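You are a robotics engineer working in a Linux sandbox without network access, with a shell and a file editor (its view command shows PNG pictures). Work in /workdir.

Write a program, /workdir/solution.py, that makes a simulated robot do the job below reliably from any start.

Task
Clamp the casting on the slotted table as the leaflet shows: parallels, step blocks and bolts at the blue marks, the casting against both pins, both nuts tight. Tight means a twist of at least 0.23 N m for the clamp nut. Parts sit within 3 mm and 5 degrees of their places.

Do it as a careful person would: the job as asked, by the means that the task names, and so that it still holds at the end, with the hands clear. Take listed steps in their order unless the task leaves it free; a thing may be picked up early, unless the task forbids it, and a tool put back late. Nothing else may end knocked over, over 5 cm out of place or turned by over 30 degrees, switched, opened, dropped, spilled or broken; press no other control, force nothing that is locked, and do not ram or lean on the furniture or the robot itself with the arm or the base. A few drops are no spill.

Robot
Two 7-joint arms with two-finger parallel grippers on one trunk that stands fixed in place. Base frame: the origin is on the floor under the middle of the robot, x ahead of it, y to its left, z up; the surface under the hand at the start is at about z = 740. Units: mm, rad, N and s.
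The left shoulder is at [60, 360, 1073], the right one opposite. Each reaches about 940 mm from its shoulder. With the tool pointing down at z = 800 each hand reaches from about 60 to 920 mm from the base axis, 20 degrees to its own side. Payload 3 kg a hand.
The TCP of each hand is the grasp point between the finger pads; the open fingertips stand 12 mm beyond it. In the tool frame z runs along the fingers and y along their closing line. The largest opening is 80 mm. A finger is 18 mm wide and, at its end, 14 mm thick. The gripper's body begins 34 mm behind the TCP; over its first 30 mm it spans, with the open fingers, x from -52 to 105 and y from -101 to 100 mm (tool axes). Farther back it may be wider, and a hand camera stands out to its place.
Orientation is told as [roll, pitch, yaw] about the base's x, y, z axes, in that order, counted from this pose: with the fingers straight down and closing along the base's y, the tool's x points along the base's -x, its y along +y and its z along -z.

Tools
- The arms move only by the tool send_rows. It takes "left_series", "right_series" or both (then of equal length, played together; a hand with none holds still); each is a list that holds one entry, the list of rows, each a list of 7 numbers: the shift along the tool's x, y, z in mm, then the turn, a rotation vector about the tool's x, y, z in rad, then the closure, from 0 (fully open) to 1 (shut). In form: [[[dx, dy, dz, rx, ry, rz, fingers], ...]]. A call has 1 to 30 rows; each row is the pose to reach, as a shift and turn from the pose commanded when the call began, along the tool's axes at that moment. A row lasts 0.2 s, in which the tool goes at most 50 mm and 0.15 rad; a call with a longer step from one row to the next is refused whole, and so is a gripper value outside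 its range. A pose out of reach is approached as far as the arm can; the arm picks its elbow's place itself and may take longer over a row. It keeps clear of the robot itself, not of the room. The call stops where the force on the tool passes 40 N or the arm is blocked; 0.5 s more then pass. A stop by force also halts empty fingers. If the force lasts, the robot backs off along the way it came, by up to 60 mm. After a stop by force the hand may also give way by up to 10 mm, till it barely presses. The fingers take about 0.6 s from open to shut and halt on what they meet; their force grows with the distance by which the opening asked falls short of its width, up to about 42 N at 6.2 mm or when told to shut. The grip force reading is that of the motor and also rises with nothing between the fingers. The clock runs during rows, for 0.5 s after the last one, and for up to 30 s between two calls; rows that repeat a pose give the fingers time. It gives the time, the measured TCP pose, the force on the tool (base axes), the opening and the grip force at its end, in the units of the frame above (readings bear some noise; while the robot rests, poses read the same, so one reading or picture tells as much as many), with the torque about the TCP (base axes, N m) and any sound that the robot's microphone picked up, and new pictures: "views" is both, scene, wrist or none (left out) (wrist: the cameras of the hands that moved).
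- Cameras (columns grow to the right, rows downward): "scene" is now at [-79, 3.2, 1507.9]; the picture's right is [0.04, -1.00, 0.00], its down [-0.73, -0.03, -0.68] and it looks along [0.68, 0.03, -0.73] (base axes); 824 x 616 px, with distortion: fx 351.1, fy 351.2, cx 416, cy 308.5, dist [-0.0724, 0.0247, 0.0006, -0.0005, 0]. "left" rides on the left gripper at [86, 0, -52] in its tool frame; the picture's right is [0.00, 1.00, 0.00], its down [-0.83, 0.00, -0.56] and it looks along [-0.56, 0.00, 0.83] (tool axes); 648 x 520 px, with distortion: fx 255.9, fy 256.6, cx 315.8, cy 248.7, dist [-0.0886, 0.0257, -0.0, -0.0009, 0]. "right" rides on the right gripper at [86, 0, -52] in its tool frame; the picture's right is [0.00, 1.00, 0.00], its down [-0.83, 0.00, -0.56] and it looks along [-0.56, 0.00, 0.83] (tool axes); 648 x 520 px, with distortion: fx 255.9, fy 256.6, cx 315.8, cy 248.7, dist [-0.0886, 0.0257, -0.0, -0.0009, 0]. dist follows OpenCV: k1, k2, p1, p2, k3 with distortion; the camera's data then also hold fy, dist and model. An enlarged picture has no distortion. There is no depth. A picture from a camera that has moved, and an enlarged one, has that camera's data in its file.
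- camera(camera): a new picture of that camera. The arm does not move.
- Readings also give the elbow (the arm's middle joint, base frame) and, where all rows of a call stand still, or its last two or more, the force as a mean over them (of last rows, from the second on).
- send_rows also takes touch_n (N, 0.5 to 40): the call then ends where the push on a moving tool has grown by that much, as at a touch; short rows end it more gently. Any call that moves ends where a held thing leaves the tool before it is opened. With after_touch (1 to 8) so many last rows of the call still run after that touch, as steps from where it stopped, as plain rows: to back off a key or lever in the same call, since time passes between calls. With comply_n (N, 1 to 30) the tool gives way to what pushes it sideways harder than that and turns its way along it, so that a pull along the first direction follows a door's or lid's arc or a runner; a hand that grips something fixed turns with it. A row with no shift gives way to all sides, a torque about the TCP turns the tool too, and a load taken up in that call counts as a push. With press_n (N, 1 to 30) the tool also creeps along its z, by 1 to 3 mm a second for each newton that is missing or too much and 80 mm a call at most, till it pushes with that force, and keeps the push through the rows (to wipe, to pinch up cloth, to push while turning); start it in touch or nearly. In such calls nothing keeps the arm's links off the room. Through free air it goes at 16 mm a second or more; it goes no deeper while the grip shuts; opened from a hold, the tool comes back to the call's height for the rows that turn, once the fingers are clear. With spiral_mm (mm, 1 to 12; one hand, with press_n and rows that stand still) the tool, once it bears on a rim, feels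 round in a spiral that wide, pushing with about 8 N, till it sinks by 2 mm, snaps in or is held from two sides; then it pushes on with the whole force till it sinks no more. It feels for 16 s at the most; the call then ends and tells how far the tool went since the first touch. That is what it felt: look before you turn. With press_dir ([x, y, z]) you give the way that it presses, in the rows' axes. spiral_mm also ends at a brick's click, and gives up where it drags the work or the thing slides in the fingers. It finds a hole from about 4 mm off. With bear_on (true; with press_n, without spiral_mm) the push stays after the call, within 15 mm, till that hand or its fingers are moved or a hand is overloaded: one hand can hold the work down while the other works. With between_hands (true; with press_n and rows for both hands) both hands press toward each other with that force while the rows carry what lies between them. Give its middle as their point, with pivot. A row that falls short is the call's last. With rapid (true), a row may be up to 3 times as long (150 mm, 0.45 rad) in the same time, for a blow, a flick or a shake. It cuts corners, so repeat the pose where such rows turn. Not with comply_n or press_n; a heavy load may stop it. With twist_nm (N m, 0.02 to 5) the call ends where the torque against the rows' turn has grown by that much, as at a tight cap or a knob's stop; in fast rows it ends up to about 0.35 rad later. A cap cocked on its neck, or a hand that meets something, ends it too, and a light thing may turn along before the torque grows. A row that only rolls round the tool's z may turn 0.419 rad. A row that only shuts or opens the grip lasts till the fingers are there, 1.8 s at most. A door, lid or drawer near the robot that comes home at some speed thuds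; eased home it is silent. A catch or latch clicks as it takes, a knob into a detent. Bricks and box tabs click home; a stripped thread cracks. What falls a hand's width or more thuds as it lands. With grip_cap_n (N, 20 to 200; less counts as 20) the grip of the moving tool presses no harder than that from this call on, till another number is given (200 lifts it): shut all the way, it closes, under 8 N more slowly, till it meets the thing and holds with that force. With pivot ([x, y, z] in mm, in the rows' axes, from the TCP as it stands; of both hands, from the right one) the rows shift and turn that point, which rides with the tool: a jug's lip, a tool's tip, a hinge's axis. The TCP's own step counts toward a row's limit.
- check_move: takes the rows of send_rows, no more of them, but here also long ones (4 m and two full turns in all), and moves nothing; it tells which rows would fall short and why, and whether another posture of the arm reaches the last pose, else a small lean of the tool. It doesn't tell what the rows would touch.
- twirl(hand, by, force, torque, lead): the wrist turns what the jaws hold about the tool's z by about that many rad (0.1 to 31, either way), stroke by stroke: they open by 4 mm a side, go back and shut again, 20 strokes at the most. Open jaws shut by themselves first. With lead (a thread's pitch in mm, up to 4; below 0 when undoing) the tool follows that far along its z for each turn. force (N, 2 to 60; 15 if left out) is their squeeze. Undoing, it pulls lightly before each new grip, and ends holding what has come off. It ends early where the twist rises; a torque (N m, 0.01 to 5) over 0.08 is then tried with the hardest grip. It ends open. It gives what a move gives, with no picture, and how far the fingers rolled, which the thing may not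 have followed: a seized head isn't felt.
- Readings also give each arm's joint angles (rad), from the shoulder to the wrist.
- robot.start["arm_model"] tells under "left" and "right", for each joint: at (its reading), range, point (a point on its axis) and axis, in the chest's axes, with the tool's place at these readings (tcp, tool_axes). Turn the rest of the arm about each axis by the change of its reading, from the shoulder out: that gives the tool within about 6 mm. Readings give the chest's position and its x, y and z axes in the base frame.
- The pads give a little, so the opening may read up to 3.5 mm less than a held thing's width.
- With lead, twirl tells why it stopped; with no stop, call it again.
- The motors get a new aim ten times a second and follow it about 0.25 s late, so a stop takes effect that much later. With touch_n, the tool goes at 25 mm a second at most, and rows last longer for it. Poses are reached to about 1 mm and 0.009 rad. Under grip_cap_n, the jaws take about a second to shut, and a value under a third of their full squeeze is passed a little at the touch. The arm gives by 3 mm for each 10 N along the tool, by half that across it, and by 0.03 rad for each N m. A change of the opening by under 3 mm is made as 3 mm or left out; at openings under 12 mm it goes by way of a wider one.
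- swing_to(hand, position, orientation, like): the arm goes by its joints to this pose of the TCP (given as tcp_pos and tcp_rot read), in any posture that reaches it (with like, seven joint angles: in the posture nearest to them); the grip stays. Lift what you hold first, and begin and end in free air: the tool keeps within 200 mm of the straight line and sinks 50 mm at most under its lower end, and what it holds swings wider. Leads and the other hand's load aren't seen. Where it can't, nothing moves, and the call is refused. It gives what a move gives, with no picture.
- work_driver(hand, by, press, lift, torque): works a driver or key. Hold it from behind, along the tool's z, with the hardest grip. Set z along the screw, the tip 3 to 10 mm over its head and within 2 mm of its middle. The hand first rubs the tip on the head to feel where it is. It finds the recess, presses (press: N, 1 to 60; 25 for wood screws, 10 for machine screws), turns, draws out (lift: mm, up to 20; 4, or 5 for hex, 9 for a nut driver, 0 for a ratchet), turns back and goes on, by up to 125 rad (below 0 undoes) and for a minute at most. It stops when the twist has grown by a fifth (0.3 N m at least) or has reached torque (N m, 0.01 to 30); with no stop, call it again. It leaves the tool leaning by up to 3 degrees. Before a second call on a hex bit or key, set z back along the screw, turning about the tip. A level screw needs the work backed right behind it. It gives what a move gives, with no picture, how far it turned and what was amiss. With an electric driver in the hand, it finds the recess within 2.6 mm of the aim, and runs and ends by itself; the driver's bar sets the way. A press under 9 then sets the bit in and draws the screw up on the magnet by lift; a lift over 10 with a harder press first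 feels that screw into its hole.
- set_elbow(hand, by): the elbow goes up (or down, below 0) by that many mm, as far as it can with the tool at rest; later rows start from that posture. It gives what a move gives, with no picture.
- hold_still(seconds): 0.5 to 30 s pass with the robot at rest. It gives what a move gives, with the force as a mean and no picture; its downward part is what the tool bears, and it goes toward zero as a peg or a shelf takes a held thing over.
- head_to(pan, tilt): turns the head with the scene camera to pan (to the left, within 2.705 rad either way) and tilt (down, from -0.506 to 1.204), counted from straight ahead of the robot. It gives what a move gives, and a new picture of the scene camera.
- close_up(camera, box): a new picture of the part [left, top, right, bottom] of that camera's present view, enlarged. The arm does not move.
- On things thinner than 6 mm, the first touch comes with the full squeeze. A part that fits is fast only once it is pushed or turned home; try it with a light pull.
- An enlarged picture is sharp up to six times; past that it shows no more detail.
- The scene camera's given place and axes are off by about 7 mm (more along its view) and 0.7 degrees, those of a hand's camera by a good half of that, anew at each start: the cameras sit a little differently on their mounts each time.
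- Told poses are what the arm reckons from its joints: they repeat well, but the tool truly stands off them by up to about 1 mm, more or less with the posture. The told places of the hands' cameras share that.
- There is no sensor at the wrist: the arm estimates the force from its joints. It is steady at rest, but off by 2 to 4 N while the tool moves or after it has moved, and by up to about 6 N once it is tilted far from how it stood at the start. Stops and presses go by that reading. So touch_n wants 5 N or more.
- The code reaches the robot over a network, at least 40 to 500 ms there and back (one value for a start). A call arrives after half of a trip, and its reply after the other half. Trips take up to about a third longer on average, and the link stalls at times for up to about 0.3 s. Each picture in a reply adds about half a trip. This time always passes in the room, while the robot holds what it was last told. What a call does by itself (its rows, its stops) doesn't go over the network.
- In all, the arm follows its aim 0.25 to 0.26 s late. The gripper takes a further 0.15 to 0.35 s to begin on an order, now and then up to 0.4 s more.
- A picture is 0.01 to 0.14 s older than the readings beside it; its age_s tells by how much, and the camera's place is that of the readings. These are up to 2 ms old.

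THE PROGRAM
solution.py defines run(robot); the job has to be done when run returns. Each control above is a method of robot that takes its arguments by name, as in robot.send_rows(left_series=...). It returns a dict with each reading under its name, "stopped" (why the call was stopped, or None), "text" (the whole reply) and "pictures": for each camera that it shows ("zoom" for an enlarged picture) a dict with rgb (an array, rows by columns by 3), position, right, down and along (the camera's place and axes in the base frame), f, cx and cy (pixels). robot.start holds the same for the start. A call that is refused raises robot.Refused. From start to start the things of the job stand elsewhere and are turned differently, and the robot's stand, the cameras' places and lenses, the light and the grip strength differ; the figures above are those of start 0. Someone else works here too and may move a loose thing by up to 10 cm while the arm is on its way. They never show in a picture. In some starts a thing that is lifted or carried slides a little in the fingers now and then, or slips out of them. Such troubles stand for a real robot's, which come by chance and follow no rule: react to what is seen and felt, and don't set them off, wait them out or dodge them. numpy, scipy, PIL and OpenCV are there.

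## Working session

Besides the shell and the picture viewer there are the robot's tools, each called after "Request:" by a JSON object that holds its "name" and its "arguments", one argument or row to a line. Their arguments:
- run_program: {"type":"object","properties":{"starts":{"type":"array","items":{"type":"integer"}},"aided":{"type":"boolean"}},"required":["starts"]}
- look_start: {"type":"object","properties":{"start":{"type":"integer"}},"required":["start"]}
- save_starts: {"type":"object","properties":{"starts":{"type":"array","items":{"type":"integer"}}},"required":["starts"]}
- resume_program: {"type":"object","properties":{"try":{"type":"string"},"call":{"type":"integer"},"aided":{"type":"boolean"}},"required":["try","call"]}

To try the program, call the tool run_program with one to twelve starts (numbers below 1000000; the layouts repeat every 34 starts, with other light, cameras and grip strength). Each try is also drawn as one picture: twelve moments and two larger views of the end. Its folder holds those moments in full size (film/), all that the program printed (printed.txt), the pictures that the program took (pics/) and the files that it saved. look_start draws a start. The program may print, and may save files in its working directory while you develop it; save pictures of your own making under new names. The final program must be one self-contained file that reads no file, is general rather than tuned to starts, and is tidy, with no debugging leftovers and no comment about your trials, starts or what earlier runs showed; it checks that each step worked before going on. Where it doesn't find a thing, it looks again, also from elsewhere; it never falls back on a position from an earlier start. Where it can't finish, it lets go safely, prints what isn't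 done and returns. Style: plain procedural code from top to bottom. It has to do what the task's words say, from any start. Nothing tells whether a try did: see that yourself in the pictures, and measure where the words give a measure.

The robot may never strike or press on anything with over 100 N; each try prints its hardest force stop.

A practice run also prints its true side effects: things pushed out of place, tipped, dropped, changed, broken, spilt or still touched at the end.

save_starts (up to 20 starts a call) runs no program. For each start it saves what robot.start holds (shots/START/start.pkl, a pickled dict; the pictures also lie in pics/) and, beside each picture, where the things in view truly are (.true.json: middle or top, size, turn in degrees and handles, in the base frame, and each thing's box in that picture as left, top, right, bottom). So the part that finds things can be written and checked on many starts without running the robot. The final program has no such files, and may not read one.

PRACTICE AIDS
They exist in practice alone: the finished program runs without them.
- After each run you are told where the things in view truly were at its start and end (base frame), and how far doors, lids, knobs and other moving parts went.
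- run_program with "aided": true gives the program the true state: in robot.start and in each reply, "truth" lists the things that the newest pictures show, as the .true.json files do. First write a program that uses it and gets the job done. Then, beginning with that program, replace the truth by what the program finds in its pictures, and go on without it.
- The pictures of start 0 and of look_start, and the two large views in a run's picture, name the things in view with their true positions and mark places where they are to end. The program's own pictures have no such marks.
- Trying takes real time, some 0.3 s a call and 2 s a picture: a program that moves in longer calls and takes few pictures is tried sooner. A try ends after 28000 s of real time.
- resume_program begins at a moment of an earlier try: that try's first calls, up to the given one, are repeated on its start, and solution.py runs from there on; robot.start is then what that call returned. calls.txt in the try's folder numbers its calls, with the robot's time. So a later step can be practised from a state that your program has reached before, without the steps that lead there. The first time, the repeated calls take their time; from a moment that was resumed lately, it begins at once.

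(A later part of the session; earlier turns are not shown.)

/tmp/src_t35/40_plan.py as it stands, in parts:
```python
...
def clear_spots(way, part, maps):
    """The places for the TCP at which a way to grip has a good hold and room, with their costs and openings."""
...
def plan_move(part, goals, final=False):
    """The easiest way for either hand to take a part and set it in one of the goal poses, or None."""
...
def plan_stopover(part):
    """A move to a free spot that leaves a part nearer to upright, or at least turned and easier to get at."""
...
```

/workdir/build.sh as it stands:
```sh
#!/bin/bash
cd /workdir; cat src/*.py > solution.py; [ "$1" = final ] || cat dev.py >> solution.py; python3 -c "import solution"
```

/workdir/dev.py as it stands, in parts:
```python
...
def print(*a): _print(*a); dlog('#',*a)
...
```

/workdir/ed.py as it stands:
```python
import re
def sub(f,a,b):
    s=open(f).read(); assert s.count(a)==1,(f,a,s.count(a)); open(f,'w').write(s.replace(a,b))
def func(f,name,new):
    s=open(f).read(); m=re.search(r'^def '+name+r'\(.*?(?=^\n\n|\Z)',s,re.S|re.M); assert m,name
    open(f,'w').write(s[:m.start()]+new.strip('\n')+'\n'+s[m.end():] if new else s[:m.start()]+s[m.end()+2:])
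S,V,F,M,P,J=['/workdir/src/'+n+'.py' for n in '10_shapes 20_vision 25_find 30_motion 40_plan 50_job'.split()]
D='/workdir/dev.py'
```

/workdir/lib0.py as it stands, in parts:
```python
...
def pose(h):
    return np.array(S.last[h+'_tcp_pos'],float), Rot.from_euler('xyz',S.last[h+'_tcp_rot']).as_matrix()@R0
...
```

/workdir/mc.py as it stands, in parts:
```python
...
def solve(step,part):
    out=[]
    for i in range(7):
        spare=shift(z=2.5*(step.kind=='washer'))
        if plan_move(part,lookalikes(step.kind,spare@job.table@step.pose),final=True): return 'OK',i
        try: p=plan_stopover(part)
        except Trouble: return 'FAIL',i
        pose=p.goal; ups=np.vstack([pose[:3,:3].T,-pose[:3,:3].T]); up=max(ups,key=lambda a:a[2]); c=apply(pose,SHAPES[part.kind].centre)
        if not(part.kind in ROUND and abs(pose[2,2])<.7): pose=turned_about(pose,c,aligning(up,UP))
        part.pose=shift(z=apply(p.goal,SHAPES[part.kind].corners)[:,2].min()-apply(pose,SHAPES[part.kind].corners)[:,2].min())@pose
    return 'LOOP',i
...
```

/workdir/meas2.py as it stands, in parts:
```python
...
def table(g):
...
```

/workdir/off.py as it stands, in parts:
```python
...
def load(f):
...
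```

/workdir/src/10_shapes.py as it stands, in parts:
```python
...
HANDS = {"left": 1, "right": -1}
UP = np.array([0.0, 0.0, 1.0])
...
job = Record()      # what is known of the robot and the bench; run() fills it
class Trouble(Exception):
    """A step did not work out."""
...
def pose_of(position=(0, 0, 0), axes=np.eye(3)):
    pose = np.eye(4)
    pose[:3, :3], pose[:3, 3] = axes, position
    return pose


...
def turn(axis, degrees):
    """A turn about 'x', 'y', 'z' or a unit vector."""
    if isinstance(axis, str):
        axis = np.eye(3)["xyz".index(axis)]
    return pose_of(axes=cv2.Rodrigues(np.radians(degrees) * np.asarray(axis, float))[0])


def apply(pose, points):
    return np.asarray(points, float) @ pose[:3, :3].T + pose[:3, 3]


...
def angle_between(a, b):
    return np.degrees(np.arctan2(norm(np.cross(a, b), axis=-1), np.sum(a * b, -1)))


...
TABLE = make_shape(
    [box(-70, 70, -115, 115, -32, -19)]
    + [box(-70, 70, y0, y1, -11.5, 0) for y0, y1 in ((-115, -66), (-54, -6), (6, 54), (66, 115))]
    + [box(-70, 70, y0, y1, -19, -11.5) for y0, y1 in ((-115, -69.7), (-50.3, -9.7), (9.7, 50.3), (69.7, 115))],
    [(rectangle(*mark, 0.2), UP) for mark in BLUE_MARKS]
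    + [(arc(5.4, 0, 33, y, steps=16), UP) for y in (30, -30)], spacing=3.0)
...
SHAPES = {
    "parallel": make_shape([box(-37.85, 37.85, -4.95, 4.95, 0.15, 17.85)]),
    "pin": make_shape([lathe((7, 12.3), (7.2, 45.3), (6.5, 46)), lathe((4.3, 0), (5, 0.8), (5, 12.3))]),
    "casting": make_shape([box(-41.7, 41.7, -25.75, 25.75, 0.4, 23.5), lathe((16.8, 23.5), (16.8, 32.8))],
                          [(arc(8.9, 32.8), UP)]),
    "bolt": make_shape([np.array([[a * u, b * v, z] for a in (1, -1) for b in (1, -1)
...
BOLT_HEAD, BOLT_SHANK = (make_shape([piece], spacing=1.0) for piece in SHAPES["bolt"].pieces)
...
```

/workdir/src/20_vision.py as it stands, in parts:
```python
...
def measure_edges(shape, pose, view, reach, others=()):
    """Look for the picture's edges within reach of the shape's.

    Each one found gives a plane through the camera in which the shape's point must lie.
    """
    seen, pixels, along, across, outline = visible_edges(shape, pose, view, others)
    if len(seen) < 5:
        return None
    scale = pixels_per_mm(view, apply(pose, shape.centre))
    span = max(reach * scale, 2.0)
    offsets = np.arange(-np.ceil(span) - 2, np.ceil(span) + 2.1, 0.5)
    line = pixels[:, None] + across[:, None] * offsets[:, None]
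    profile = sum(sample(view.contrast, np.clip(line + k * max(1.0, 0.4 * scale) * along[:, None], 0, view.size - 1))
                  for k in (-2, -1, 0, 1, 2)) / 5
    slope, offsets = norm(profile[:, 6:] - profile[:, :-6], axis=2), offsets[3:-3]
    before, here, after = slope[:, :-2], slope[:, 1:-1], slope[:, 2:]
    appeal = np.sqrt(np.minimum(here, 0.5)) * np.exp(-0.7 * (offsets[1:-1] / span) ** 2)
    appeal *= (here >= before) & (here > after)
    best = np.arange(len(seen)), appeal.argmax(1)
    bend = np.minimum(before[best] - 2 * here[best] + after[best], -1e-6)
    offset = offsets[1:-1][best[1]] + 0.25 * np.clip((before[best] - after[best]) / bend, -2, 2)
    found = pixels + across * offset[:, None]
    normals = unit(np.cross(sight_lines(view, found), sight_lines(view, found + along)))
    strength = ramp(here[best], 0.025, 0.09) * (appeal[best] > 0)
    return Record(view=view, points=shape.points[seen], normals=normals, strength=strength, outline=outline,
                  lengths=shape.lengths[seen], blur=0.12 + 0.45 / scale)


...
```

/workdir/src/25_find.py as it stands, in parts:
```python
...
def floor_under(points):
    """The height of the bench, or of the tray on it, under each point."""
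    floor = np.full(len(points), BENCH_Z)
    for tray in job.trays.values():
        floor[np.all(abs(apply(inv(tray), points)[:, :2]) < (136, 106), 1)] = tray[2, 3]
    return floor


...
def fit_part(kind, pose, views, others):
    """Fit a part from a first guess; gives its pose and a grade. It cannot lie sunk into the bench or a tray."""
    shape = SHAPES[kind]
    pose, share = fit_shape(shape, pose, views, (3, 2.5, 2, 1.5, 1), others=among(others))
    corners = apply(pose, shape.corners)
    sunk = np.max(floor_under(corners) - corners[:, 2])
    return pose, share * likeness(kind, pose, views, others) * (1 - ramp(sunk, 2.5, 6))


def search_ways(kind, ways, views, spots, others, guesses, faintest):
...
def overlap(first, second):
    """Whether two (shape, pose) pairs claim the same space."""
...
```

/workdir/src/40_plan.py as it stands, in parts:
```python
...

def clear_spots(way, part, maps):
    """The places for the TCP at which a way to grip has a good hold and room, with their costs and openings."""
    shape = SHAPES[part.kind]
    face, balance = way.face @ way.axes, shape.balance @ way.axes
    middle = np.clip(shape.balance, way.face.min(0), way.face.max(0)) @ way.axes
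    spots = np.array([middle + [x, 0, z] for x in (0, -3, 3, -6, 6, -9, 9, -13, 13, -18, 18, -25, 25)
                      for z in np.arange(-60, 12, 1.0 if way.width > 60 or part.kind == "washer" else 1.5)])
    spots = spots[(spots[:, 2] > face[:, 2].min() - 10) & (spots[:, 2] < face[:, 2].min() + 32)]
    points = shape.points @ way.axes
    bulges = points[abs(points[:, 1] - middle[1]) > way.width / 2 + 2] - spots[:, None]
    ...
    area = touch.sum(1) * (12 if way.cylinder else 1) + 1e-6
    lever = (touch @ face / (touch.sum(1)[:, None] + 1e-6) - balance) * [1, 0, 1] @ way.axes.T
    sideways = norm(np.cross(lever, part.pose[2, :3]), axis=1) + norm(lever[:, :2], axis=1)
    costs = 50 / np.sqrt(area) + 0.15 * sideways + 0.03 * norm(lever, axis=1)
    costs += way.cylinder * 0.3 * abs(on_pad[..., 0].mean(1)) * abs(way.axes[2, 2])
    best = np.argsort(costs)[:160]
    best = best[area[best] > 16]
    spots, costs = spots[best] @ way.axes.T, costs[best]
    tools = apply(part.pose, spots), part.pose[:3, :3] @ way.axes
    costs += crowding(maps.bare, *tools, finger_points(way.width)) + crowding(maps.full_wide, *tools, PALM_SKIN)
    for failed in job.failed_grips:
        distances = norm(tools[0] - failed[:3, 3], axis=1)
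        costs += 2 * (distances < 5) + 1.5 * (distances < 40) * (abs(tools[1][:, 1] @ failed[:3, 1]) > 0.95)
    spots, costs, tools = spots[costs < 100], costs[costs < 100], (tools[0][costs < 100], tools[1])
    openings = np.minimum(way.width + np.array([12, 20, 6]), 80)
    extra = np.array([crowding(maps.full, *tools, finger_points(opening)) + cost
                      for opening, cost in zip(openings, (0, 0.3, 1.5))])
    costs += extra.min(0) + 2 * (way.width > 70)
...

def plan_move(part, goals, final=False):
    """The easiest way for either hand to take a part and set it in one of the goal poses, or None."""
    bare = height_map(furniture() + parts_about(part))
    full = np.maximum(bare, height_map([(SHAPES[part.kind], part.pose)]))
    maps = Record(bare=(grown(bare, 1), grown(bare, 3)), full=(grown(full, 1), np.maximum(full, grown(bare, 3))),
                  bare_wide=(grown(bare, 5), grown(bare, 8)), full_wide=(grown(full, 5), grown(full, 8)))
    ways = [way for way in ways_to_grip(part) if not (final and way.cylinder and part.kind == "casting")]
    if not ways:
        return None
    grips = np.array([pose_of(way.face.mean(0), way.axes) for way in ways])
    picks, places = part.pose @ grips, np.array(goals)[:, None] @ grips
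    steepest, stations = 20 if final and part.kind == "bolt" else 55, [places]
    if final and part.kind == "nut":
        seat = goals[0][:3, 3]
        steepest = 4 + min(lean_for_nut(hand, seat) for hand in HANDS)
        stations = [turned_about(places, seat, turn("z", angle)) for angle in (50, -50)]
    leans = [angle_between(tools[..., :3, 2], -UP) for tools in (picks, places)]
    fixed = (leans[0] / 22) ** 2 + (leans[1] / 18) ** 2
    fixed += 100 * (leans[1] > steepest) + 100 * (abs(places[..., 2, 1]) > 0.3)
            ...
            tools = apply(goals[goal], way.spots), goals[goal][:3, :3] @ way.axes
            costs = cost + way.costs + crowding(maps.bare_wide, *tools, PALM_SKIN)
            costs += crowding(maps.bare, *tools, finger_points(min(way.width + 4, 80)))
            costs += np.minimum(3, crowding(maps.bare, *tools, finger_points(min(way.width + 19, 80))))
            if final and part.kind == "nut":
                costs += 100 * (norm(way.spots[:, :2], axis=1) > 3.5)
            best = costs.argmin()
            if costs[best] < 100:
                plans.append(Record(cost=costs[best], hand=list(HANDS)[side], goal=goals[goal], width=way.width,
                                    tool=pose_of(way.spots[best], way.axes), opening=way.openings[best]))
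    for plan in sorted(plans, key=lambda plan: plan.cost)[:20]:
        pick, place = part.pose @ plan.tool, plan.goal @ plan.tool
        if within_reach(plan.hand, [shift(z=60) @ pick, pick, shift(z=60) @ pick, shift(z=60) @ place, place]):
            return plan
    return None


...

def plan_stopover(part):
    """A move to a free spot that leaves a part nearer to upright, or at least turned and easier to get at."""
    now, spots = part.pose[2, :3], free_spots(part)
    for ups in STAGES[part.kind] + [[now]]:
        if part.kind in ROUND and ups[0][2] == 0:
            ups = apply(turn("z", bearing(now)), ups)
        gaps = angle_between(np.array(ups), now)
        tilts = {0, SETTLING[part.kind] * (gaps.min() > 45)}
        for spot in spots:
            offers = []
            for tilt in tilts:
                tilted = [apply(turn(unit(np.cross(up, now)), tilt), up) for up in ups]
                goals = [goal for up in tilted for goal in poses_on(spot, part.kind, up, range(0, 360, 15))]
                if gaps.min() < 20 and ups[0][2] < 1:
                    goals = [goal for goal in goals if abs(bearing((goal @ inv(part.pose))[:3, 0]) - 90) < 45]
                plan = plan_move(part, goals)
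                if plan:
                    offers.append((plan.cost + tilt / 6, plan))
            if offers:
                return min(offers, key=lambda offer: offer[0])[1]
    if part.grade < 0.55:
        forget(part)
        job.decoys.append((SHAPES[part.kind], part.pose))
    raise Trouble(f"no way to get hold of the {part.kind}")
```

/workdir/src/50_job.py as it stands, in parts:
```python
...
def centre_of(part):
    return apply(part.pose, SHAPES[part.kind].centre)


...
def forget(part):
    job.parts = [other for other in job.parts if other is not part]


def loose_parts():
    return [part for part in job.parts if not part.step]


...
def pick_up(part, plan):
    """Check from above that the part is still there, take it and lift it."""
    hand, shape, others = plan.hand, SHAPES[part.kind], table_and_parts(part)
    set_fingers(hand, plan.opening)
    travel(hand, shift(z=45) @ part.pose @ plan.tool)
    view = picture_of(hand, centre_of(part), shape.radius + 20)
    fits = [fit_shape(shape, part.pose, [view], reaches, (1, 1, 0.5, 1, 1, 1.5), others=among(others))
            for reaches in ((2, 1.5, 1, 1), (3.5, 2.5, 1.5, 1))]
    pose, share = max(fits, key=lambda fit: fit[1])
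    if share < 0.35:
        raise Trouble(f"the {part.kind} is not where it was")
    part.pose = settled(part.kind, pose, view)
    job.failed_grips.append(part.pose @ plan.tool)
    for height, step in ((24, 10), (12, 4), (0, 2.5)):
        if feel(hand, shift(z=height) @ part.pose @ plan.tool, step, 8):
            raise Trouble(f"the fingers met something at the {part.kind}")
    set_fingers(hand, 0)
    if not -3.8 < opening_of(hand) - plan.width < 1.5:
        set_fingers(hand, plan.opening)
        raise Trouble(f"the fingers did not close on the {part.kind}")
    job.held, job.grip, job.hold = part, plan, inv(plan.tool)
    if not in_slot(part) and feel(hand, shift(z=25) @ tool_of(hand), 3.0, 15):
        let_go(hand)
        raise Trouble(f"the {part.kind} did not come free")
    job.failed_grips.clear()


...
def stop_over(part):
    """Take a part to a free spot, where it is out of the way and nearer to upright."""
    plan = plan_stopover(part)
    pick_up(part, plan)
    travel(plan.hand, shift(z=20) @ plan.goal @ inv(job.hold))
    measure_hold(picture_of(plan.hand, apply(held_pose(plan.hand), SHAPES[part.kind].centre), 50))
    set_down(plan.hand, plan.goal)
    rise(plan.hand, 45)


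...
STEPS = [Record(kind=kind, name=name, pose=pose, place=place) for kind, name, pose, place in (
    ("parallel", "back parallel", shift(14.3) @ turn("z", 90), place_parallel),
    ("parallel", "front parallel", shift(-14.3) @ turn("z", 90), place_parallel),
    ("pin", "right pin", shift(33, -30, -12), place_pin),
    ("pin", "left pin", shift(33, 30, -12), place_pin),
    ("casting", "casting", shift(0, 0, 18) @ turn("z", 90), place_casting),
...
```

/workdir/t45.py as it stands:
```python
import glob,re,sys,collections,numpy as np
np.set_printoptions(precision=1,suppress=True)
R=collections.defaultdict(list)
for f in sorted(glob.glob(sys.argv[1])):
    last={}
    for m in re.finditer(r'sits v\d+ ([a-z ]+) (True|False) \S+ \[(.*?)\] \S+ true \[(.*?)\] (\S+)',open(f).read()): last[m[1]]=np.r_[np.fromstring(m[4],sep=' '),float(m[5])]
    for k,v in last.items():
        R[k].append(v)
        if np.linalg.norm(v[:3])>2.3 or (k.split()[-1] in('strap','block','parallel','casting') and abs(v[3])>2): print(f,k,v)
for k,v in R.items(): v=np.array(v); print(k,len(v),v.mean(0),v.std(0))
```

```bash
cd /workdir; python3 - <<'E'
from ed import *
sub(P,'def clear_spots(way, part, maps):','def clear_spots(way, part, maps, slant):')
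sub(P,'tools = apply(part.pose, spots), part.pose[:3, :3] @ way.axes\n','tools = apply(part.pose, spots), part.pose[:3, :3] @ way.axes @ turn("x", slant)[:3, :3]\n')
sub(P,'''def plan_move(part, goals, final=False):
    """The easiest way for either hand to take a part and set it in one of the goal poses, or None."""
''','''def plan_move(part, goals, final=False, slant=0):
    """The easiest way for either hand to take a part and set it in one of the goal poses, or None.

    With a slant the hand comes askew by so many degrees, and the part lines up with the pads as they shut.
    """
''')
sub(P,'picks, places = part.pose @ grips, np.array','picks, places = part.pose @ grips @ turn("x", slant), np.array')
sub(P,'clear_spots(way, part, maps)\n','clear_spots(way, part, maps, slant)\n')
sub(P,'''                plans.append(Record(cost=costs[best], hand=list(HANDS)[side], goal=goals[goal], width=way.width,
                                    tool=pose_of(way.spots[best], way.axes), opening=way.openings[best]))
''','''                tool = pose_of(way.spots[best], way.axes)
                plans.append(Record(cost=costs[best], hand=list(HANDS)[side], goal=goals[goal], width=way.width,
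                                    tool=tool @ turn("x", slant), hold=inv(tool), opening=way.openings[best]))
''')
sub(P,'plan.goal @ plan.tool\n','plan.goal @ inv(plan.hold)\n')
sub(P,'''def plan_stopover(part):
    """A move to a free spot that leaves a part nearer to upright, or at least turned and easier to get at."""''','''def plan_stopover(part, slant):
    """A move to a free spot that leaves a part nearer to upright, or at least turned and easier to get at; or None."""''')
sub(P,'plan = plan_move(part, goals)\n','plan = plan_move(part, goals, slant=slant)\n')
sub(P,'''    if part.grade < 0.55:
        forget(part)
        job.decoys.append((SHAPES[part.kind], part.pose))
    raise Trouble(f"no way to get hold of the {part.kind}")
''','''    return None
''')
sub(J,'''    plan = plan_stopover(part)
''','''    plan = next(filter(None, (plan_stopover(part, slant) for slant in (0, 12, -12, 20, -20))), None)
    if plan is None:
        if part.grade < 0.55:
            forget(part)
            job.decoys.append((SHAPES[part.kind], part.pose))
        raise Trouble(f"no way to get hold of the {part.kind}")
''')
sub(J,'part, plan, inv(plan.tool)','part, plan, plan.hold')
sub(F,'''    sunk = np.max(floor_under(corners) - corners[:, 2])
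''','''    sunk = np.max(floor_under(corners) - corners[:, 2])
    if kind == "bolt" and pose[2, 2] < 0.5 and overlap((BOLT_HEAD, pose), (TABLE, job.table)):
        return pose, 0.0
''')
sub(F,'It cannot lie sunk into the bench or a tray.','It cannot lie sunk into what it rests on.')
sub('mc.py','''        try: p=plan_stopover(part)
        except Trouble: return 'FAIL',i
''','''        for sl in (0,12,-12,20,-20):
            p=plan_stopover(part,sl)
            if p: break
        else: return 'FAIL',i
        if sl: print('SLANT',sl,part.kind,i,f'cost {p.cost:.0f} w {p.width:.0f} open {p.opening:.0f}',p.tool[:3,3].round(),'lean',round(angle_between((part.pose@p.tool)[:3,2],-UP)))
''')
E
grep -n "plan.tool\|grip.tool" src/*.py
(timeout 570 python3 mc3.py '[100,82,83,27,42,79,41,75,10,2]' > o1.txt & timeout 570 python3 mc3.py '[22,50,73,0,13,18,33,80,89]' > o2.txt; wait); cat o1.txt o2.txt
cat > t49.py <<'E'
from mc import *
d,V=load('runs/037_start26/d025_stock.pkl')
for step in STEPS[1:]:
    side=np.sign(step.pose[1,3]) or -1
    part=max([p for p in loose_parts() if p.kind==step.kind],key=lambda p:side*p.pose[1,3]); t0=time.time()
    print(step.name,centre_of(part).round(),*solve(step,part),f'{time.time()-t0:.0f}s'); part.step=step; part.pose=job.table@step.pose
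E
python3 t49.py
```

```text
src/40_plan.py:174:        pick, place = part.pose @ plan.tool, plan.goal @ inv(plan.hold)
src/50_job.py:146:    travel(hand, shift(z=45) @ part.pose @ plan.tool)
src/50_job.py:154:    job.failed_grips.append(part.pose @ plan.tool)
src/50_job.py:156:        if feel(hand, shift(z=height) @ part.pose @ plan.tool, step, 8):
FAIL 0 100 bolt ('x', 92.8) D 854 [ 914. -380.  747.] 5 L [  -8. -436.] 10s
SLANT 20 bolt 0 cost 29 w 18 open 30 [ 0. 15.  1.] lean 21
OK 2 82 bolt ('x', 92.8) D 843 [ 896. -253.  747.] -166 L [ -37. -311.] 9s
SLANT 20 bolt 0 cost 35 w 18 open 38 [ 0. 16.  4.] lean 34
OK 2 83 bolt ('x', 92.8) D 846 [ 904. -298.  747.] -15 L [ -25. -355.] 11s
SLANT 20 parallel 0 cost 17 w 10 open 22 [-1.  0. 24.] lean 28
OK 1 27 parallel ('x', 0) D 858 [ 901. -190.  749.] 128 L [ -38. -248.] 8s
FAIL 0 42 parallel ('x', 90) D 868 [917. 226. 745.] 158 L [-57. 168.] 8s
FAIL 0 79 parallel ('x', 90) D 869 [ 928. -415.  745.] 26 L [   9. -470.] 9s
FAIL 0 41 pin ('x', 90) D 869 [ 928. -393.  747.] -9 L [   8. -448.] 6s
FAIL 0 75 pin ('x', 90) D 851 [911. 368. 747.] -2 L [-75. 309.] 8s
FAIL 0 10 strap ('x', 0) D 854 [ 913. -305.  746.] 75 L [ -16. -362.] 9s
FAIL 0 2 strap ('x', 0) D 850 [ 910. -361.  746.] 107 L [ -13. -417.] 8s
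SLANT -12 strap 0 cost 25 w 26 open 38 [-6.  0. 23.] lean 32
OK 1 22 strap ('x', 0) D 849 [896. 509. 746.] -103 L [-103.  447.] 4s
SLANT 12 strap 0 cost 24 w 26 open 38 [-7.  0. 21.] lean 23
OK 1 50 strap ('x', 0) D 819 [868. 494. 746.] -60 L [-130.  431.] 2s
FAIL 0 73 strap ('x', 0) D 862 [915. 252. 746.] 61 L [-62. 193.] 7s
FAIL 0 0 washer ('x', 0) D 841 [ 897. -280.  743.] 12 L [ -34. -338.] 26s
FAIL 0 13 washer ('x', 0) D 865 [ 910. -196.  743.] -52 L [ -28. -254.] 14s
FAIL 0 18 washer ('x', 0) D 841 [898. 430. 743.] 113 L [-94. 370.] 24s
FAIL 0 33 washer ('x', 0) D 849 [909. 354. 743.] 89 L [-77. 295.] 24s
FAIL 0 80 washer ('x', 0) D 841 [ 899. -300.  743.] -81 L [ -29. -358.] 27s
FAIL 0 89 washer ('x', 0) D 840 [ 897. -431.  743.] -83 L [ -20. -488.] 28s
SLANT 12 parallel 0 cost 18 w 10 open 22 [ 1.  0. 22.] lean 32
front parallel [ 913. -259.  749.] OK 1 4s
right pin [ 616. -314.  775.] OK 0 1s
left pin [661. 440. 775.] OK 0 1s
casting [882. 426. 763.] OK 1 2s
left bolt [630. 376. 796.] OK 0 1s
right bolt [ 630. -240.  796.] OK 0 1s
right step block [844. -81. 767.] OK 0 1s
left step block [883. 307. 769.] OK 0 0s
left strap [730. 399. 766.] OK 0 1s
right strap [ 735. -260.  766.] OK 0 1s
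right washer [ 715. -160.  763.] OK 0 1s
left washer [714. 298. 766.] OK 0 0s
right nut [642. -80. 750.] OK 0 0s
left nut [634. 288. 760.] OK 0 0s
```

```bash
cd /workdir; ./build.sh; cat src/*.py | awk 'length>120'
```

```text
(no output)
```

Request:
{"name": "run_program", "arguments": {
  "starts": [26,60,94,128,33,29],
  "aided": true
}}

```text
start 26: the program ran to its end; ended at 1594 s after 798 calls; force stops 0; side effects: none; picture: runs/038_start26/film.png
truly, at the start (base frame, mm): slotted table middle [770.0, 82.0, 756.0], turned -86.0 degrees; aluminium casting middle [881.0, 426.0, 764.0], turned -93.0 degrees; stop pin middle [662.0, 440.0, 775.0], turned 132.0 degrees; tee bolt middle [627.0, 374.0, 796.0], turned -87.0 degrees; steel parallel middle [913.0, -259.0, 749.0], turned -46.0 degrees; step block middle [884.0, 307.0, 769.0], turned -41.0 degrees; strap clamp middle [731.0, 399.0, 766.0], turned -87.0 degrees; clamp washer middle [716.0, 298.0, 762.0], turned -87.0 degrees; stop pin middle [617.0, -314.0, 775.0], turned -36.0 degrees; tee bolt middle [630.0, -240.0, 796.0], turned -90.0 degrees; steel parallel middle [783.0, -277.0, 761.0], turned -64.0 degrees; step block middle [845.0, -80.0, 767.0], turned -149.0 degrees; strap clamp middle [735.0, -260.0, 766.0], turned -90.0 degrees; clamp washer middle [715.0, -160.0, 762.0], turned -90.0 degrees; clamp nut middle [634.0, 288.0, 760.0], turned 45.0 degrees; clamp nut middle [642.0, -80.0, 748.0], turned 7.0 degrees
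truly, at the end (base frame, mm): slotted table middle [770.0, 82.0, 756.0], turned -86.0 degrees; aluminium casting middle [770.0, 82.0, 806.0], turned -86.0 degrees; stop pin middle [801.0, 114.0, 783.0], turned 116.0 degrees; tee bolt middle [765.0, 141.0, 798.0], turned -92.0 degrees; steel parallel middle [755.0, 81.0, 781.0], turned -86.0 degrees; step block middle [752.0, 179.0, 793.0], turned -86.0 degrees; strap clamp middle [765.0, 150.0, 820.0], turned 94.0 degrees; clamp washer middle [765.0, 142.0, 829.0], turned -96.0 degrees; stop pin middle [805.0, 54.0, 783.0], turned -41.0 degrees; tee bolt middle [774.0, 22.0, 798.0], turned -91.0 degrees; steel parallel middle [784.0, 83.0, 781.0], turned -86.0 degrees; step block middle [764.0, -18.0, 793.0], turned -87.0 degrees; strap clamp middle [774.0, 12.0, 820.0], turned -86.0 degrees; clamp washer middle [774.0, 22.0, 829.0], turned -75.0 degrees; clamp nut middle [765.0, 141.0, 840.0], turned 165.0 degrees; clamp nut middle [774.0, 22.0, 840.0], turned -163.0 degrees
Mishap: the parallel is not where it was.
The casting is clamped.

start 60: the program ran to its end; ended at 1426 s after 766 calls; force stops 0; side effects: none; picture: runs/038_start60/film.png
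truly, at the start (base frame, mm): slotted table middle [770.0, 82.0, 756.0], turned -86.0 degrees; aluminium casting middle [881.0, 427.0, 764.0], turned -93.0 degrees; stop pin middle [661.0, 441.0, 775.0], turned 132.0 degrees; tee bolt middle [627.0, 374.0, 796.0], turned -87.0 degrees; steel parallel middle [913.0, -259.0, 749.0], turned -46.0 degrees; step block middle [884.0, 308.0, 769.0], turned -41.0 degrees; strap clamp middle [731.0, 399.0, 766.0], turned -87.0 degrees; clamp washer middle [716.0, 298.0, 762.0], turned -87.0 degrees; stop pin middle [617.0, -314.0, 775.0], turned -36.0 degrees; tee bolt middle [630.0, -240.0, 796.0], turned -90.0 degrees; steel parallel middle [783.0, -277.0, 761.0], turned -64.0 degrees; step block middle [845.0, -80.0, 767.0], turned -149.0 degrees; strap clamp middle [735.0, -260.0, 766.0], turned -90.0 degrees; clamp washer middle [715.0, -160.0, 762.0], turned -90.0 degrees; clamp nut middle [634.0, 288.0, 760.0], turned 45.0 degrees; clamp nut middle [642.0, -80.0, 748.0], turned 7.0 degrees
truly, at the end (base frame, mm): slotted table middle [770.0, 82.0, 756.0], turned -86.0 degrees; aluminium casting middle [770.0, 81.0, 806.0], turned -86.0 degrees; stop pin middle [801.0, 114.0, 783.0], turned 116.0 degrees; tee bolt middle [766.0, 142.0, 798.0], turned -92.0 degrees; steel parallel middle [754.0, 81.0, 781.0], turned -86.0 degrees; step block middle [751.0, 181.0, 793.0], turned -86.0 degrees; strap clamp middle [765.0, 150.0, 820.0], turned 93.0 degrees; clamp washer middle [766.0, 142.0, 829.0], turned -71.0 degrees; stop pin middle [805.0, 54.0, 783.0], turned -39.0 degrees; tee bolt middle [774.0, 22.0, 798.0], turned -91.0 degrees; steel parallel middle [784.0, 83.0, 781.0], turned -87.0 degrees; step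 block middle [764.0, -18.0, 793.0], turned -86.0 degrees; strap clamp middle [774.0, 12.0, 820.0], turned -87.0 degrees; clamp washer middle [774.0, 22.0, 829.0], turned -92.0 degrees; clamp nut middle [766.0, 142.0, 840.0], turned 178.0 degrees; clamp nut middle [774.0, 22.0, 840.0], turned -158.0 degrees
The casting is clamped.

start 94: the program ran to its end; ended at 1300 s after 762 calls; force stops 0; side effects: none; picture: runs/038_start94/film.png
truly, at the start (base frame, mm): slotted table middle [770.0, 82.0, 756.0], turned -86.0 degrees; aluminium casting middle [881.0, 426.0, 764.0], turned -93.0 degrees; stop pin middle [662.0, 440.0, 775.0], turned 132.0 degrees; tee bolt middle [627.0, 374.0, 796.0], turned -87.0 degrees; steel parallel middle [913.0, -259.0, 749.0], turned -46.0 degrees; step block middle [884.0, 307.0, 769.0], turned -41.0 degrees; strap clamp middle [731.0, 399.0, 766.0], turned -87.0 degrees; clamp washer middle [716.0, 298.0, 762.0], turned -87.0 degrees; stop pin middle [617.0, -314.0, 775.0], turned -36.0 degrees; tee bolt middle [630.0, -240.0, 796.0], turned -90.0 degrees; steel parallel middle [783.0, -277.0, 761.0], turned -64.0 degrees; step block middle [845.0, -80.0, 767.0], turned -149.0 degrees; strap clamp middle [735.0, -260.0, 766.0], turned -90.0 degrees; clamp washer middle [715.0, -160.0, 762.0], turned -90.0 degrees; clamp nut middle [634.0, 288.0, 760.0], turned 45.0 degrees; clamp nut middle [642.0, -80.0, 748.0], turned 7.0 degrees
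truly, at the end (base frame, mm): slotted table middle [769.0, 82.0, 756.0], turned -86.0 degrees; aluminium casting middle [770.0, 82.0, 806.0], turned -86.0 degrees; stop pin middle [801.0, 114.0, 783.0], turned 116.0 degrees; tee bolt middle [765.0, 141.0, 798.0], turned -92.0 degrees; steel parallel middle [754.0, 81.0, 781.0], turned -86.0 degrees; step block middle [751.0, 181.0, 793.0], turned -87.0 degrees; strap clamp middle [765.0, 150.0, 820.0], turned 94.0 degrees; clamp washer middle [766.0, 142.0, 829.0], turned -93.0 degrees; stop pin middle [805.0, 54.0, 783.0], turned -41.0 degrees; tee bolt middle [774.0, 22.0, 798.0], turned -91.0 degrees; steel parallel middle [783.0, 83.0, 781.0], turned -86.0 degrees; step block middle [764.0, -19.0, 793.0], turned -87.0 degrees; strap clamp middle [774.0, 12.0, 820.0], turned -88.0 degrees; clamp washer middle [774.0, 22.0, 829.0], turned -92.0 degrees; clamp nut middle [765.0, 141.0, 840.0], turned 168.0 degrees; clamp nut middle [774.0, 22.0, 840.0], turned -173.0 degrees
The casting is clamped.

start 128: the program ran to its end; ended at 1323 s after 770 calls; force stops 0; side effects: none; picture: runs/038_start128/film.png
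truly, at the start (base frame, mm): slotted table middle [770.0, 82.0, 756.0], turned -86.0 degrees; aluminium casting middle [881.0, 427.0, 764.0], turned -93.0 degrees; stop pin middle [661.0, 441.0, 775.0], turned 132.0 degrees; tee bolt middle [627.0, 374.0, 796.0], turned -87.0 degrees; steel parallel middle [913.0, -259.0, 749.0], turned -46.0 degrees; step block middle [884.0, 308.0, 769.0], turned -41.0 degrees; strap clamp middle [731.0, 399.0, 766.0], turned -87.0 degrees; clamp washer middle [716.0, 298.0, 762.0], turned -87.0 degrees; stop pin middle [617.0, -314.0, 775.0], turned -36.0 degrees; tee bolt middle [630.0, -240.0, 796.0], turned -90.0 degrees; steel parallel middle [783.0, -277.0, 761.0], turned -64.0 degrees; step block middle [845.0, -80.0, 767.0], turned -149.0 degrees; strap clamp middle [735.0, -260.0, 766.0], turned -90.0 degrees; clamp washer middle [715.0, -160.0, 762.0], turned -90.0 degrees; clamp nut middle [634.0, 288.0, 760.0], turned 45.0 degrees; clamp nut middle [642.0, -80.0, 748.0], turned 7.0 degrees
truly, at the end (base frame, mm): slotted table middle [770.0, 82.0, 756.0], turned -86.0 degrees; aluminium casting middle [770.0, 82.0, 806.0], turned -86.0 degrees; stop pin middle [801.0, 114.0, 783.0], turned 120.0 degrees; tee bolt middle [766.0, 142.0, 798.0], turned -92.0 degrees; steel parallel middle [755.0, 81.0, 781.0], turned -86.0 degrees; step block middle [751.0, 178.0, 793.0], turned -86.0 degrees; strap clamp middle [766.0, 151.0, 820.0], turned 93.0 degrees; clamp washer middle [766.0, 141.0, 829.0], turned -109.0 degrees; stop pin middle [805.0, 54.0, 783.0], turned -34.0 degrees; tee bolt middle [774.0, 22.0, 798.0], turned -91.0 degrees; steel parallel middle [784.0, 83.0, 781.0], turned -86.0 degrees; step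 block middle [764.0, -18.0, 793.0], turned -87.0 degrees; strap clamp middle [774.0, 13.0, 820.0], turned -88.0 degrees; clamp washer middle [773.0, 22.0, 829.0], turned -106.0 degrees; clamp nut middle [766.0, 142.0, 840.0], turned -176.0 degrees; clamp nut middle [774.0, 22.0, 840.0], turned -175.0 degrees
The casting is clamped.

start 33: the program ran to its end; ended at 1502 s after 804 calls; force stops 0; side effects: none; picture: runs/038_start33/film.png
truly, at the start (base frame, mm): slotted table middle [689.0, 78.0, 756.0], turned -64.0 degrees; aluminium casting middle [716.0, 479.0, 768.0], turned -131.0 degrees; stop pin middle [521.0, 468.0, 775.0], turned -116.0 degrees; tee bolt middle [512.0, 390.0, 796.0], turned -85.0 degrees; steel parallel middle [731.0, -268.0, 761.0], turned -71.0 degrees; step block middle [714.0, 286.0, 773.0], turned 157.0 degrees; strap clamp middle [615.0, 419.0, 766.0], turned -85.0 degrees; clamp washer middle [604.0, 317.0, 762.0], turned -85.0 degrees; stop pin middle [477.0, -327.0, 775.0], turned 94.0 degrees; tee bolt middle [501.0, -268.0, 796.0], turned -91.0 degrees; steel parallel middle [647.0, -285.0, 761.0], turned 106.0 degrees; step block middle [653.0, -170.0, 773.0], turned 31.0 degrees; strap clamp middle [605.0, -290.0, 766.0], turned -91.0 degrees; clamp washer middle [587.0, -190.0, 762.0], turned -91.0 degrees; clamp nut middle [501.0, 279.0, 760.0], turned -44.0 degrees; clamp nut middle [465.0, -117.0, 748.0], turned -166.0 degrees
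truly, at the end (base frame, mm): slotted table middle [689.0, 78.0, 756.0], turned -64.0 degrees; aluminium casting middle [689.0, 79.0, 806.0], turned 116.0 degrees; stop pin middle [732.0, 66.0, 783.0], turned -161.0 degrees; tee bolt middle [663.0, 132.0, 798.0], turned -160.0 degrees; steel parallel middle [676.0, 72.0, 781.0], turned -64.0 degrees; step block middle [634.0, 162.0, 793.0], turned -64.0 degrees; strap clamp middle [659.0, 140.0, 820.0], turned 116.0 degrees; clamp washer middle [663.0, 133.0, 829.0], turned -105.0 degrees; stop pin middle [705.0, 120.0, 783.0], turned 127.0 degrees; tee bolt middle [715.0, 25.0, 798.0], turned -69.0 degrees; steel parallel middle [702.0, 84.0, 781.0], turned 116.0 degrees; step block middle [721.0, -16.0, 793.0], turned -64.0 degrees; strap clamp middle [719.0, 16.0, 820.0], turned -64.0 degrees; clamp washer middle [715.0, 24.0, 829.0], turned -89.0 degrees; clamp nut middle [663.0, 132.0, 840.0], turned 81.0 degrees; clamp nut middle [715.0, 25.0, 840.0], turned 4.0 degrees
Mishap: the bolt slipped.
The casting is clamped.

start 29: the program ran to its end; ended at 1381 s after 815 calls; force stops 0; side effects: none; picture: runs/038_start29/film.png
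truly, at the start (base frame, mm): slotted table middle [692.0, 50.0, 756.0], turned -80.0 degrees; aluminium casting middle [792.0, 440.0, 764.0], turned -79.0 degrees; stop pin middle [528.0, 438.0, 763.0], turned -157.0 degrees; tee bolt middle [550.0, 347.0, 796.0], turned -79.0 degrees; steel parallel middle [736.0, -337.0, 761.0], turned -79.0 degrees; step block middle [776.0, 275.0, 773.0], turned -165.0 degrees; strap clamp middle [649.0, 386.0, 766.0], turned -79.0 degrees; clamp washer middle [648.0, 284.0, 762.0], turned -79.0 degrees; stop pin middle [495.0, -353.0, 775.0], turned -25.0 degrees; tee bolt middle [501.0, -271.0, 796.0], turned -94.0 degrees; steel parallel middle [666.0, -332.0, 761.0], turned 68.0 degrees; step block middle [728.0, -206.0, 773.0], turned -96.0 degrees; strap clamp middle [604.0, -299.0, 766.0], turned -94.0 degrees; clamp washer middle [592.0, -197.0, 762.0], turned -94.0 degrees; clamp nut middle [583.0, 245.0, 760.0], turned 175.0 degrees; clamp nut middle [505.0, -175.0, 760.0], turned 155.0 degrees
truly, at the end (base frame, mm): slotted table middle [692.0, 50.0, 756.0], turned -80.0 degrees; aluminium casting middle [692.0, 50.0, 806.0], turned -80.0 degrees; stop pin middle [719.0, 86.0, 783.0], turned -164.0 degrees; tee bolt middle [681.0, 109.0, 798.0], turned -85.0 degrees; steel parallel middle [705.0, 53.0, 781.0], turned -79.0 degrees; step block middle [662.0, 146.0, 793.0], turned -79.0 degrees; strap clamp middle [680.0, 118.0, 820.0], turned 100.0 degrees; clamp washer middle [681.0, 109.0, 829.0], turned -110.0 degrees; stop pin middle [730.0, 27.0, 783.0], turned -37.0 degrees; tee bolt middle [703.0, -9.0, 798.0], turned -85.0 degrees; steel parallel middle [678.0, 48.0, 781.0], turned 100.0 degrees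; step block middle [698.0, -49.0, 793.0], turned -80.0 degrees; strap clamp middle [704.0, -18.0, 820.0], turned -80.0 degrees; clamp washer middle [702.0, -9.0, 829.0], turned -86.0 degrees; clamp nut middle [681.0, 109.0, 840.0], turned -69.0 degrees; clamp nut middle [703.0, -9.0, 840.0], turned -66.0 degrees
Mishap: the bolt slipped.
Mishap: the left bolt does not sit in its place.
The casting is clamped.
```

```bash
cd /workdir; for s in 26 60 94 128; do grep -v None runs/038_start$s/dev.txt | awk '/STEP front parallel/{c++} c==1' | head -7 | cut -c1-140; done; grep -h "STOP\|NOTE" runs/038*/dev.txt | cut -d']' -f2 | cut -c1-80 | sed 's/[0-9.]\+/N/g' | sort | uniq -c | sort -rn | head; python3 t45.py 'runs/038*/dev.txt' | head -8; grep -n -i "stop\|force" runs/036_start33/calls.txt | head; cat pm.py; ./build.sh final; awk 'length>120' solution.py; diff solution.py solution_036.py
```

```text
[135 244s] ==== STEP front parallel
[143 256s] stock v35 0.4s parallel0.80 washer0.85 nut0.76 | parallel err [ 0.8  0.3 -0. ] tilt 0.0/0 dyaw -0.0
[146 262s] plan parallel 6.1s left cost 8.2 w 76 open 80 at [ 0.   0.6 16. ] lean 5/5
[149 266s]   pick_up v37 parallel 0.96 err [ 0.7 -0.4  0.1] tilt 0.6/0 dyaw -0.2
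[149 266s]   pick_up v37 parallel 0.96 err [ 0.7 -0.4  0.1] tilt 0.6/0 dyaw -0.2
[156 280s]   hold v38 0.9s 0.92 moved [-0.7  0.  -1. ] [-0.3 -1.2  0.2] err [1.1 0.3 0.2] tilt 1.6/1 dyaw 0.5
[156 280s]   measure_table v38 table 0.79 err [0.1 0.2 0.2] tilt 0.1/0 dyaw -0.3
[82 155s] ==== STEP front parallel
[90 165s] stock v24 0.4s parallel0.92 | parallel err [ 0.1  0.3 -0. ] tilt 0.0/0 dyaw -0.2
[91 170s] plan parallel 2.0s right cost 18.1 w 10 open 22 at [ 0.8  0.  22.4] lean 32/32
[94 174s]   pick_up v26 parallel 0.90 err [ 0.2  0.4 -0. ] tilt 0.0/0 dyaw 0.1
[94 174s]   pick_up v26 parallel 0.75 err [ 0.2  0.4 -0.1] tilt 0.4/0 dyaw 0.0
[101 188s]   hold v27 0.6s 0.90 moved [ 0.7 -0.2 -1.4] [ 0.1 -0.4 -0.2] err [0.5 0.3 0.4] tilt 0.6/1 dyaw -0.5
[107 196s]   lower 0.7
[82 163s] ==== STEP front parallel
[90 174s] stock v24 0.4s parallel0.90 | parallel err [ 0.4  0.3 -0. ] tilt 0.0/0 dyaw -0.0
[91 178s] plan parallel 1.9s right cost 18.1 w 10 open 22 at [ 0.8  0.  22.4] lean 32/32
[94 183s]   pick_up v26 parallel 0.84 err [ 0.1  0.5 -0.2] tilt 2.8/0 dyaw -0.1
[94 183s]   pick_up v26 parallel 0.85 err [ 0.1  0.5 -0.2] tilt 2.9/0 dyaw -0.0
[101 197s]   hold v27 0.6s 0.89 moved [-0.4  0.2 -0.6] [ 0.3 -0.4 -0.2] err [-0.3  0.7 -0.5] tilt 0.4/1 dyaw 0.2
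[107 204s]   lower 0.0
[82 167s] ==== STEP front parallel
[90 177s] stock v24 0.4s parallel0.92 | parallel err [ 0.4  0.1 -0. ] tilt 0.0/0 dyaw -0.2
[91 181s] plan parallel 1.9s right cost 18.0 w 10 open 22 at [ 0.8  0.  22.4] lean 32/32
[94 186s]   pick_up v26 parallel 0.89 err [0.3 0.5 0. ] tilt 1.5/0 dyaw 0.0
[94 186s]   pick_up v26 parallel 0.88 err [ 0.1  0.8 -0.2] tilt 1.4/0 dyaw -0.0
[102 201s]   hold v27 0.6s 0.88 moved [-0.3 -0.3  0. ] [-0.  -0.6 -0.1] err [ 0.4 -0.6  0.3] tilt 1.0/1 dyaw 0.2
[108 209s]   lower 0.4
     11  STOP send_rows stopped in row N (left hand): the torque grew by the amount aske
      2  STOP send_rows stopped in row N (left hand): the held thing left the tool; the 
      1  STOP send_rows stopped in row N (right hand): the torque grew by the amount ask
back parallel 6 [-0.2  0.1  0.   0. ] [0.6 0.2 0.  0.6]
front parallel 6 [-0.6  0.1  0.   0. ] [0.6 0.2 0.  0. ]
right pin 6 [ -0.2  -0.    0.  -21.8] [ 0.6  0.5  0.  30. ]
left pin 6 [ 0.1  0.1  0.  21. ] [0.2 0.4 0.  8.2]
casting 6 [ 0.2 -0.  -0.6  0. ] [0.4 0.5 0.  0. ]
left bolt 6 [-0.5  0.2  0.5 -0.2] [0.4 0.8 0.  0.7]
right bolt 6 [-0.4 -0.1  0.5 -0.3] [0.8 0.5 0.  0.7]
right step block 6 [-0.5 -0.2  0.  -0.5] [0.6 0.6 0.  0.5]
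import sys,glob,cv2,numpy as np
run=sys.argv[1]; cols=int(sys.argv[2]); sc=float(sys.argv[3]); ims=[]
for n in sys.argv[4:]:
    f=sorted(glob.glob(f'/workdir/runs/{run}/pics/{int(n):03d}_*.png'))[0]; im=cv2.resize(cv2.imread(f)[::-1,::-1],(int(648*sc),int(520*sc)),interpolation=cv2.INTER_AREA)
    cv2.putText(im,n,(4,16),0,.6,(255,255,255),2); ims.append(im)
while len(ims)%cols: ims.append(ims[0]*0)
cv2.imwrite('/workdir/m.png',np.vstack([np.hstack(ims[i:i+cols]) for i in range(0,len(ims),cols)]))
666c666
<     """Fit a part from a first guess; gives its pose and a grade. It cannot lie sunk into what it rests on."""
---
>     """Fit a part from a first guess; gives its pose and a grade. It cannot lie sunk into the bench or a tray."""
671,672d670
<     if kind == "bolt" and pose[2, 2] < 0.5 and overlap((BOLT_HEAD, pose), (TABLE, job.table)):
<         return pose, 0.0
1186c1184
< def clear_spots(way, part, maps, slant):
---
> def clear_spots(way, part, maps):
1207c1205
<     tools = apply(part.pose, spots), part.pose[:3, :3] @ way.axes @ turn("x", slant)[:3, :3]
---
>     tools = apply(part.pose, spots), part.pose[:3, :3] @ way.axes
1238,1242c1236,1237
< def plan_move(part, goals, final=False, slant=0):
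<     """The easiest way for either hand to take a part and set it in one of the goal poses, or None.
< 
<     With a slant the hand comes askew by so many degrees, and the part lines up with the pads as they shut.
<     """
---
> def plan_move(part, goals, final=False):
>     """The easiest way for either hand to take a part and set it in one of the goal poses, or None."""
1251c1246
<     picks, places = part.pose @ grips @ turn("x", slant), np.array(goals)[:, None] @ grips
---
>     picks, places = part.pose @ grips, np.array(goals)[:, None] @ grips
1270c1265
<             way.spots, way.costs, way.openings = clear_spots(way, part, maps, slant)
---
>             way.spots, way.costs, way.openings = clear_spots(way, part, maps)
1280d1274
<                 tool = pose_of(way.spots[best], way.axes)
1282c1276
<                                     tool=tool @ turn("x", slant), hold=inv(tool), opening=way.openings[best]))
---
>                                     tool=pose_of(way.spots[best], way.axes), opening=way.openings[best]))
1284c1278
<         pick, place = part.pose @ plan.tool, plan.goal @ inv(plan.hold)
---
>         pick, place = part.pose @ plan.tool, plan.goal @ plan.tool
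1315,1316c1309,1310
< def plan_stopover(part, slant):
<     """A move to a free spot that leaves a part nearer to upright, or at least turned and easier to get at; or None."""
---
> def plan_stopover(part):
>     """A move to a free spot that leaves a part nearer to upright, or at least turned and easier to get at."""
1330c1324
<                 plan = plan_move(part, goals, slant=slant)
---
>                 plan = plan_move(part, goals)
1335c1329,1332
<     return None
---
>     if part.grade < 0.55:
>         forget(part)
>         job.decoys.append((SHAPES[part.kind], part.pose))
>     raise Trouble(f"no way to get hold of the {part.kind}")
1497c1494
<     job.held, job.grip, job.hold = part, plan, plan.hold
---
>     job.held, job.grip, job.hold = part, plan, inv(plan.tool)
1588,1593c1585
<     plan = next(filter(None, (plan_stopover(part, slant) for slant in (0, 12, -12, 20, -20))), None)
<     if plan is None:
<         if part.grade < 0.55:
<             forget(part)
<             job.decoys.append((SHAPES[part.kind], part.pose))
<         raise Trouble(f"no way to get hold of the {part.kind}")
---
>     plan = plan_stopover(part)
```

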